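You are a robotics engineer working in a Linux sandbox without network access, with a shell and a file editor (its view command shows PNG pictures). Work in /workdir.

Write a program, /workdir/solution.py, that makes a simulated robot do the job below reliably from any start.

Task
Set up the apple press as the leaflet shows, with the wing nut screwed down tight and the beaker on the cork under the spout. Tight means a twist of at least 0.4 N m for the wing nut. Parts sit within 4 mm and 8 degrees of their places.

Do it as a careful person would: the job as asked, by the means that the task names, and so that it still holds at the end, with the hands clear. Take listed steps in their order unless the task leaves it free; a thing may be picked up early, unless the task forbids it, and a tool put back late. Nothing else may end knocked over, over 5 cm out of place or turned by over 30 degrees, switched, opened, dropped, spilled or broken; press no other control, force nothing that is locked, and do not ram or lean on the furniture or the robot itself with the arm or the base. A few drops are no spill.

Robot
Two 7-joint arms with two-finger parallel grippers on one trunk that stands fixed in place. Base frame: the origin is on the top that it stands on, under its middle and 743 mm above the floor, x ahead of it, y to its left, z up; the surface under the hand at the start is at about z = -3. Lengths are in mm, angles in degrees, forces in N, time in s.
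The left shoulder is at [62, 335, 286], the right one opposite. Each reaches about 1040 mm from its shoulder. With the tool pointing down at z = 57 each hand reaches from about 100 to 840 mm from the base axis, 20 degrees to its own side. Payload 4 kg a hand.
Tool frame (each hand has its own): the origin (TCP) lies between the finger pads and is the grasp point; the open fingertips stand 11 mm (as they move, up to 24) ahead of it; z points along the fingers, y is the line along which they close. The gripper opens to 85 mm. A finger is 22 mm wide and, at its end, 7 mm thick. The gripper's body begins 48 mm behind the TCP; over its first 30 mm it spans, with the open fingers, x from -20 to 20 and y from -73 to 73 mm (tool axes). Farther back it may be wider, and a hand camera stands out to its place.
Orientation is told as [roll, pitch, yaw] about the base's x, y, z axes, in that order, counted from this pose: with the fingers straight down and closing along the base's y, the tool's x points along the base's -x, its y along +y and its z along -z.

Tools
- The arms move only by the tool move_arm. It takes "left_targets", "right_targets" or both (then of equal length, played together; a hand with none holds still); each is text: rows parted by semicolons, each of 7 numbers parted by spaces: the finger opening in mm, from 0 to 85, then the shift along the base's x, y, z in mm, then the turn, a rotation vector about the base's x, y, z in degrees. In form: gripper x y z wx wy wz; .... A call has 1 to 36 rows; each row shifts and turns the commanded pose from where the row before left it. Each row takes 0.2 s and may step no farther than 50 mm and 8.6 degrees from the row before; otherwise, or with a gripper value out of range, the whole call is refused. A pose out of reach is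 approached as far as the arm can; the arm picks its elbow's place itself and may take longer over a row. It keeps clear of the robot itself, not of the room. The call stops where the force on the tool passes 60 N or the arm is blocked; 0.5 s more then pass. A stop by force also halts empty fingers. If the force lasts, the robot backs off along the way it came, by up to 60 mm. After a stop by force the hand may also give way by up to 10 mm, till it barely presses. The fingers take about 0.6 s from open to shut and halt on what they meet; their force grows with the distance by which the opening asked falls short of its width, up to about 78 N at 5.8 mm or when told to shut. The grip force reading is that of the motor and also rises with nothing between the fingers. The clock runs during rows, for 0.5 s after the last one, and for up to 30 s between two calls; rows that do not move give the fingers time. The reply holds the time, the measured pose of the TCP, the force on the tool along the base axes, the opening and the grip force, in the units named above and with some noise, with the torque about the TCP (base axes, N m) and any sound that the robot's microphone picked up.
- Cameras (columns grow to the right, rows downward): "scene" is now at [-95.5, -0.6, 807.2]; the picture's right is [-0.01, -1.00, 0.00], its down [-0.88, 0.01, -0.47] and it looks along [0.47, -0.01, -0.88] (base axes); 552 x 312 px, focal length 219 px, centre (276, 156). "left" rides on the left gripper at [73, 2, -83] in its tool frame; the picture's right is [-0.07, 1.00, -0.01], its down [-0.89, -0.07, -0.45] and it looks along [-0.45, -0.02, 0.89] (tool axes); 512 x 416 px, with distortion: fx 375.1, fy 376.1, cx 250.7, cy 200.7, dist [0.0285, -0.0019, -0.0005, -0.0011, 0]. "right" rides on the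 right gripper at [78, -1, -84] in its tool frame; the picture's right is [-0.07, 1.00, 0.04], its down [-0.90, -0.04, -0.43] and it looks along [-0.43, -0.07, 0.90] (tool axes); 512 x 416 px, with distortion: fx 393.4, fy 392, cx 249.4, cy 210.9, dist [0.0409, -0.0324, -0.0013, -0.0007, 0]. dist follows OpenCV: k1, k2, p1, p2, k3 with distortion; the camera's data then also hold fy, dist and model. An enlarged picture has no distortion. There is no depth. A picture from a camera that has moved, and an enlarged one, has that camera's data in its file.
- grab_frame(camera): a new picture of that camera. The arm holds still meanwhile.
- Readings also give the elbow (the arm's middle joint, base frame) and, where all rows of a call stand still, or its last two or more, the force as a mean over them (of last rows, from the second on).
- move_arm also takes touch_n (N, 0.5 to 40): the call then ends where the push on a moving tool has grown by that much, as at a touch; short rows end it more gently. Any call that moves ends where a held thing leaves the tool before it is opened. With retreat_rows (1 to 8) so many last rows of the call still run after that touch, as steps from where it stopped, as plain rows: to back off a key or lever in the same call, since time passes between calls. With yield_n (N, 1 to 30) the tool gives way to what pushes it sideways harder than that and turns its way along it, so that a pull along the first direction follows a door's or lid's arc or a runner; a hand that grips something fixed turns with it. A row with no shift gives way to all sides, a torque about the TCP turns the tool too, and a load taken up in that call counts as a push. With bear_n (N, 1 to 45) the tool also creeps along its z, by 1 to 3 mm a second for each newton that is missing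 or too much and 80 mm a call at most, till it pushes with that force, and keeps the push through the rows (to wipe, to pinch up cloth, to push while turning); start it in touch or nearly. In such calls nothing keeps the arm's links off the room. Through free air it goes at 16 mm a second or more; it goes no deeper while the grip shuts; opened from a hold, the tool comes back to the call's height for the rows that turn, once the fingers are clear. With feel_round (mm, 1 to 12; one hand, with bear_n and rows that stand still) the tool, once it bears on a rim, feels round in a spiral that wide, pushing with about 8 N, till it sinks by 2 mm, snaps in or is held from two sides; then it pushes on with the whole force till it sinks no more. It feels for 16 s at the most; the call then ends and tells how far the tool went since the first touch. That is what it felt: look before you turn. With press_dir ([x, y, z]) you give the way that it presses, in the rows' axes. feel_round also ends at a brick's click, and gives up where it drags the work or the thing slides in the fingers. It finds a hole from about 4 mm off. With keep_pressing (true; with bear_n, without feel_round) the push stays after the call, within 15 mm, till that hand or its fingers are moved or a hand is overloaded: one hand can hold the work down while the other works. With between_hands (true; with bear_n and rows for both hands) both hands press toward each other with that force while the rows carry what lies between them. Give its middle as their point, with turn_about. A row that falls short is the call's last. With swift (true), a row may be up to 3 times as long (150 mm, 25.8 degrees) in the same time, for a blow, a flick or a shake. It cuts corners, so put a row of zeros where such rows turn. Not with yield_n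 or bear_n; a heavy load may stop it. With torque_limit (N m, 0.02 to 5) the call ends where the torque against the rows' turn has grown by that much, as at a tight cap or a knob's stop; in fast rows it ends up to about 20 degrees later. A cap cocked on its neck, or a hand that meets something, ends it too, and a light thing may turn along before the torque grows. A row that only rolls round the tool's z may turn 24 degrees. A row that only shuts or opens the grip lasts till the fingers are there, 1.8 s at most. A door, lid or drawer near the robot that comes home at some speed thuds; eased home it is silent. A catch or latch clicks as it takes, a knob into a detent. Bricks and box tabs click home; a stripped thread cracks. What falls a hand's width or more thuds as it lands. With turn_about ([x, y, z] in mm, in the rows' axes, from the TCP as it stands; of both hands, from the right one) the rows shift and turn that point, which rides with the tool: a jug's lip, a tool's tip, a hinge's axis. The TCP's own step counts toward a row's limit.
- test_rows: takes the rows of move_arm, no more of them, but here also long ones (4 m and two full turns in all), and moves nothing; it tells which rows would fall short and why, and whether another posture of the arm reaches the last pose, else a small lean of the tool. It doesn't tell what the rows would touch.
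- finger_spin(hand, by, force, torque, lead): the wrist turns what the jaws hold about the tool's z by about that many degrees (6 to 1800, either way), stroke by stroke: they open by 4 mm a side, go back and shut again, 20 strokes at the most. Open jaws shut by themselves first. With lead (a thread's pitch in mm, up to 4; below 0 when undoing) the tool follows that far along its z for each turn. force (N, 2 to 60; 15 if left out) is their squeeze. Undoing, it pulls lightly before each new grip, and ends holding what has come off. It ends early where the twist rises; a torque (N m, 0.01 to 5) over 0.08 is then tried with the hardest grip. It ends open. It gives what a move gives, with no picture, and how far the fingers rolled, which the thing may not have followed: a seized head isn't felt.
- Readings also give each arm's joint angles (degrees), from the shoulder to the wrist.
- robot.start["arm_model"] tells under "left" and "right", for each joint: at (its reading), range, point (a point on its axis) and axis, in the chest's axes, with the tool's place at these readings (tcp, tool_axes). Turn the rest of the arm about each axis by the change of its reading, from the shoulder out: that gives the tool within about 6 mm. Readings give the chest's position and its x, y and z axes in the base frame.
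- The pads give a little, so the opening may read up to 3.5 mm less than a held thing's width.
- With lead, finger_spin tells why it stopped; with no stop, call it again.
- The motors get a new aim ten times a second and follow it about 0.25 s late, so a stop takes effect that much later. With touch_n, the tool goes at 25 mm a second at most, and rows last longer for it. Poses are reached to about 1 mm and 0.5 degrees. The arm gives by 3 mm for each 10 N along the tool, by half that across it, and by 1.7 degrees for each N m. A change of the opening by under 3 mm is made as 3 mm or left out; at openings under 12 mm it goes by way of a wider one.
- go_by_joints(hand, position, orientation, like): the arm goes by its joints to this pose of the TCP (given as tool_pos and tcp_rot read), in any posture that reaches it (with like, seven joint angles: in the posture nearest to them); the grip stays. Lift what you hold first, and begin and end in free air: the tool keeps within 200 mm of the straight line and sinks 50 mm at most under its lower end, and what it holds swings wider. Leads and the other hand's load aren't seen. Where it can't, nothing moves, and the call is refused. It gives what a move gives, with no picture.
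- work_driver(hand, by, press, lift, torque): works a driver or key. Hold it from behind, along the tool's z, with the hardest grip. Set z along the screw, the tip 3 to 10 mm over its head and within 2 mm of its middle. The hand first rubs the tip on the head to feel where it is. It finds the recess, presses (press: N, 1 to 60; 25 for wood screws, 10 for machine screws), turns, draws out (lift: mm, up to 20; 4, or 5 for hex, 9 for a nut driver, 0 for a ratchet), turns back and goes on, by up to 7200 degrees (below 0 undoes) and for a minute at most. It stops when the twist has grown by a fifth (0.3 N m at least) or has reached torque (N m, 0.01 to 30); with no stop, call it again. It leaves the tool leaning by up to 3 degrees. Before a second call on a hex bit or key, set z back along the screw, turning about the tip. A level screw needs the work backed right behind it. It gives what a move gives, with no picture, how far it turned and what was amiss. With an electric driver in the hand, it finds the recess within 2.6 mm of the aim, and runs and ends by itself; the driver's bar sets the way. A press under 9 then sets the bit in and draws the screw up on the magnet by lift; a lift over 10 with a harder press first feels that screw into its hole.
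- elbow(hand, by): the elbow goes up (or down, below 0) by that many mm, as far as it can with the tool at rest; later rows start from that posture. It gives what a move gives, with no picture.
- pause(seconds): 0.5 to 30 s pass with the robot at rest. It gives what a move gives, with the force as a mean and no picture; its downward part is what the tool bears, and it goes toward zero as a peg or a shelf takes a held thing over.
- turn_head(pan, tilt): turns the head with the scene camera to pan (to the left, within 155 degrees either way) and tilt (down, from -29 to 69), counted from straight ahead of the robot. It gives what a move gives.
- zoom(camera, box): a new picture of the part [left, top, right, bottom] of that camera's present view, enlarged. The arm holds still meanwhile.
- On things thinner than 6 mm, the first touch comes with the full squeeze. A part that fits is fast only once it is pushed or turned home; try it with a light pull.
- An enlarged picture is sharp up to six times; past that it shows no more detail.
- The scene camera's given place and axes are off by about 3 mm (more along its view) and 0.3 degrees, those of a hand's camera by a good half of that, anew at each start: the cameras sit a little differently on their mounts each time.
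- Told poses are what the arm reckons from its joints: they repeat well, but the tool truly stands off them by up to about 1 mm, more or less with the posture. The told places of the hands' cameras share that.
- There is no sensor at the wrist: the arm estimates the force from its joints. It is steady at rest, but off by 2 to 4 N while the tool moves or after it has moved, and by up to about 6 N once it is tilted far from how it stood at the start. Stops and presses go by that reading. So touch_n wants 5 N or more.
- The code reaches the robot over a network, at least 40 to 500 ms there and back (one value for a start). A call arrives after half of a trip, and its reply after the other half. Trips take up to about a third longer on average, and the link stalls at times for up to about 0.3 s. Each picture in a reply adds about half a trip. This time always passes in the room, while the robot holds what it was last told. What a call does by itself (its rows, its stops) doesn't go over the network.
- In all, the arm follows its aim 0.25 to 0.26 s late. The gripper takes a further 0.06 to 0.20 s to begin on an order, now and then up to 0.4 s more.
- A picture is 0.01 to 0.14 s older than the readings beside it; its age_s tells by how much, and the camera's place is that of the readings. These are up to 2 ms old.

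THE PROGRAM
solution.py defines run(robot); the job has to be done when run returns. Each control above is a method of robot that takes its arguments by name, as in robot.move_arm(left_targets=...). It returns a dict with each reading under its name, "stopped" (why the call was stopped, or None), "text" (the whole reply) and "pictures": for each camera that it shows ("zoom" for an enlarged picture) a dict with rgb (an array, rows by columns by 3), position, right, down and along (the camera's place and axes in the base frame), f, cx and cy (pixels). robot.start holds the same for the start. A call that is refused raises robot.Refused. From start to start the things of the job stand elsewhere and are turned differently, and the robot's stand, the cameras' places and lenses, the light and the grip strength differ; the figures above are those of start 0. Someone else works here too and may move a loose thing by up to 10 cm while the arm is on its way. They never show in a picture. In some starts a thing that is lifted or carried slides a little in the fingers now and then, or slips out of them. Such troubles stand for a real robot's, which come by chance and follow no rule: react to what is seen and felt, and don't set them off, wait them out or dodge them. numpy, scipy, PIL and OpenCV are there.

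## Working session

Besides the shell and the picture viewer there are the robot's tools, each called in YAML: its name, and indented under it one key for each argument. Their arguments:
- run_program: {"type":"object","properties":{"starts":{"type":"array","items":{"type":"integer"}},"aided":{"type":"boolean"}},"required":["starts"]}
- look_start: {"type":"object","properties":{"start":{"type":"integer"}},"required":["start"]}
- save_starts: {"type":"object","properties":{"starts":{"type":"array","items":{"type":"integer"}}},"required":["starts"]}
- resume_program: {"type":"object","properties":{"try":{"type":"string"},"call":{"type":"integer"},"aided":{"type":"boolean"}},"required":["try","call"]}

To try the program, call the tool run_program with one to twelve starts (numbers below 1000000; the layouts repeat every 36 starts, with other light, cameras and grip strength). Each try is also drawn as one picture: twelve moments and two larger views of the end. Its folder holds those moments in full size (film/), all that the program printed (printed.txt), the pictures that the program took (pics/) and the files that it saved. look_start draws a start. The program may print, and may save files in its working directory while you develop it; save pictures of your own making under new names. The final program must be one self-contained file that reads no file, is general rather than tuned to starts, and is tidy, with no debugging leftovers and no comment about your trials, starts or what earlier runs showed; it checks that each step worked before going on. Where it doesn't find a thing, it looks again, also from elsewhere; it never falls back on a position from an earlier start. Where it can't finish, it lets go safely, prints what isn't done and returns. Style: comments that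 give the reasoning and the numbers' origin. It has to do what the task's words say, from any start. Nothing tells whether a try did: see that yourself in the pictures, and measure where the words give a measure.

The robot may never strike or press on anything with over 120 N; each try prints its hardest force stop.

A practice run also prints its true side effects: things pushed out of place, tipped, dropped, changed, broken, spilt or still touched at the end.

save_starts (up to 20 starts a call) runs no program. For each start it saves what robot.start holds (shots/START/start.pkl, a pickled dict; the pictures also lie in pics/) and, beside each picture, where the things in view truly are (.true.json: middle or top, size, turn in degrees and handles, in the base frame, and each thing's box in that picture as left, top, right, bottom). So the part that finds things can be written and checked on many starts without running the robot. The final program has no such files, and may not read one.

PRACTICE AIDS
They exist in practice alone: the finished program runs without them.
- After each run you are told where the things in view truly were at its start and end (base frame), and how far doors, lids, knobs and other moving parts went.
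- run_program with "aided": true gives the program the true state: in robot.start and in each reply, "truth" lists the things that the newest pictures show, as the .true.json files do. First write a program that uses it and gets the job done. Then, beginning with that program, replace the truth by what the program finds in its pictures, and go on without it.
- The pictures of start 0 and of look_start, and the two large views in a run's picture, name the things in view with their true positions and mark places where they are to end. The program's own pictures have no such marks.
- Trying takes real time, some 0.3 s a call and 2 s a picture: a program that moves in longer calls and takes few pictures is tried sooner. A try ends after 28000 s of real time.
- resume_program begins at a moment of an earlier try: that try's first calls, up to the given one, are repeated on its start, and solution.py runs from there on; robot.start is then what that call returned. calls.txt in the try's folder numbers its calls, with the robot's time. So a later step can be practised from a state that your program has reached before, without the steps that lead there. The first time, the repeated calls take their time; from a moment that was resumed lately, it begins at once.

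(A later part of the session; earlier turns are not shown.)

View /workdir/dev/end42_755.png

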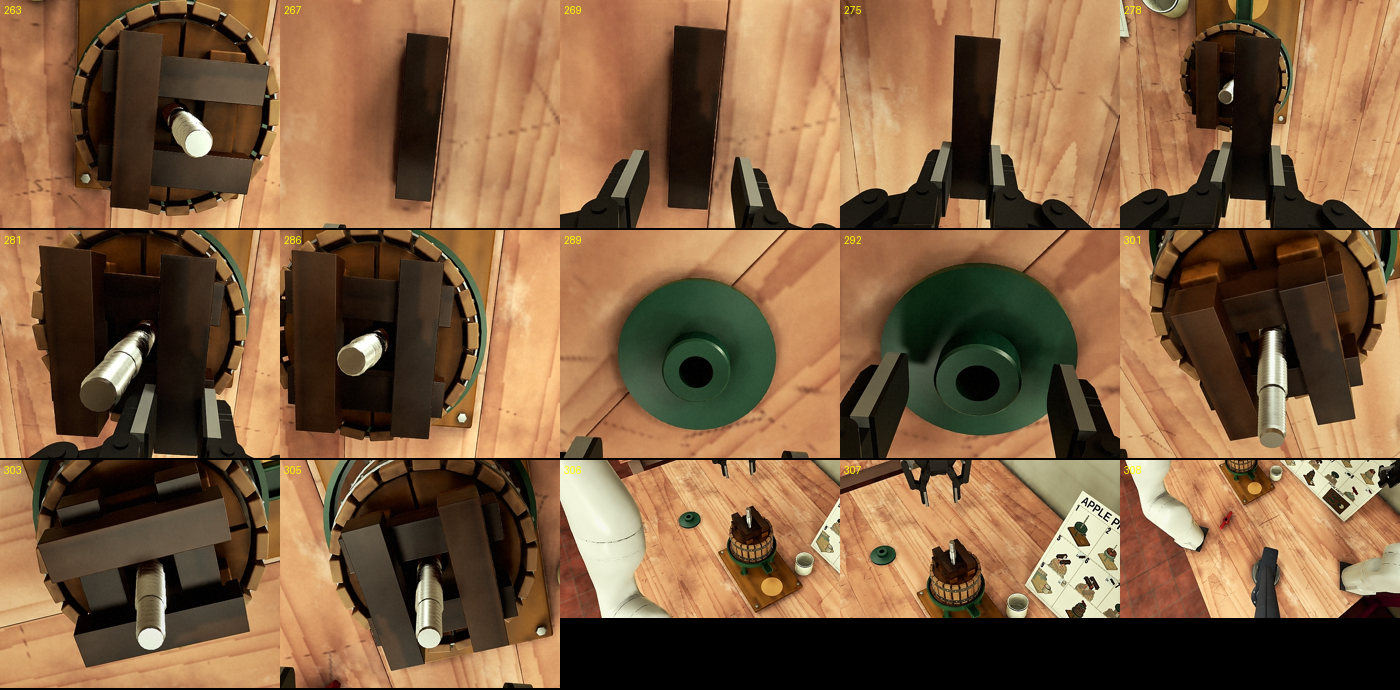

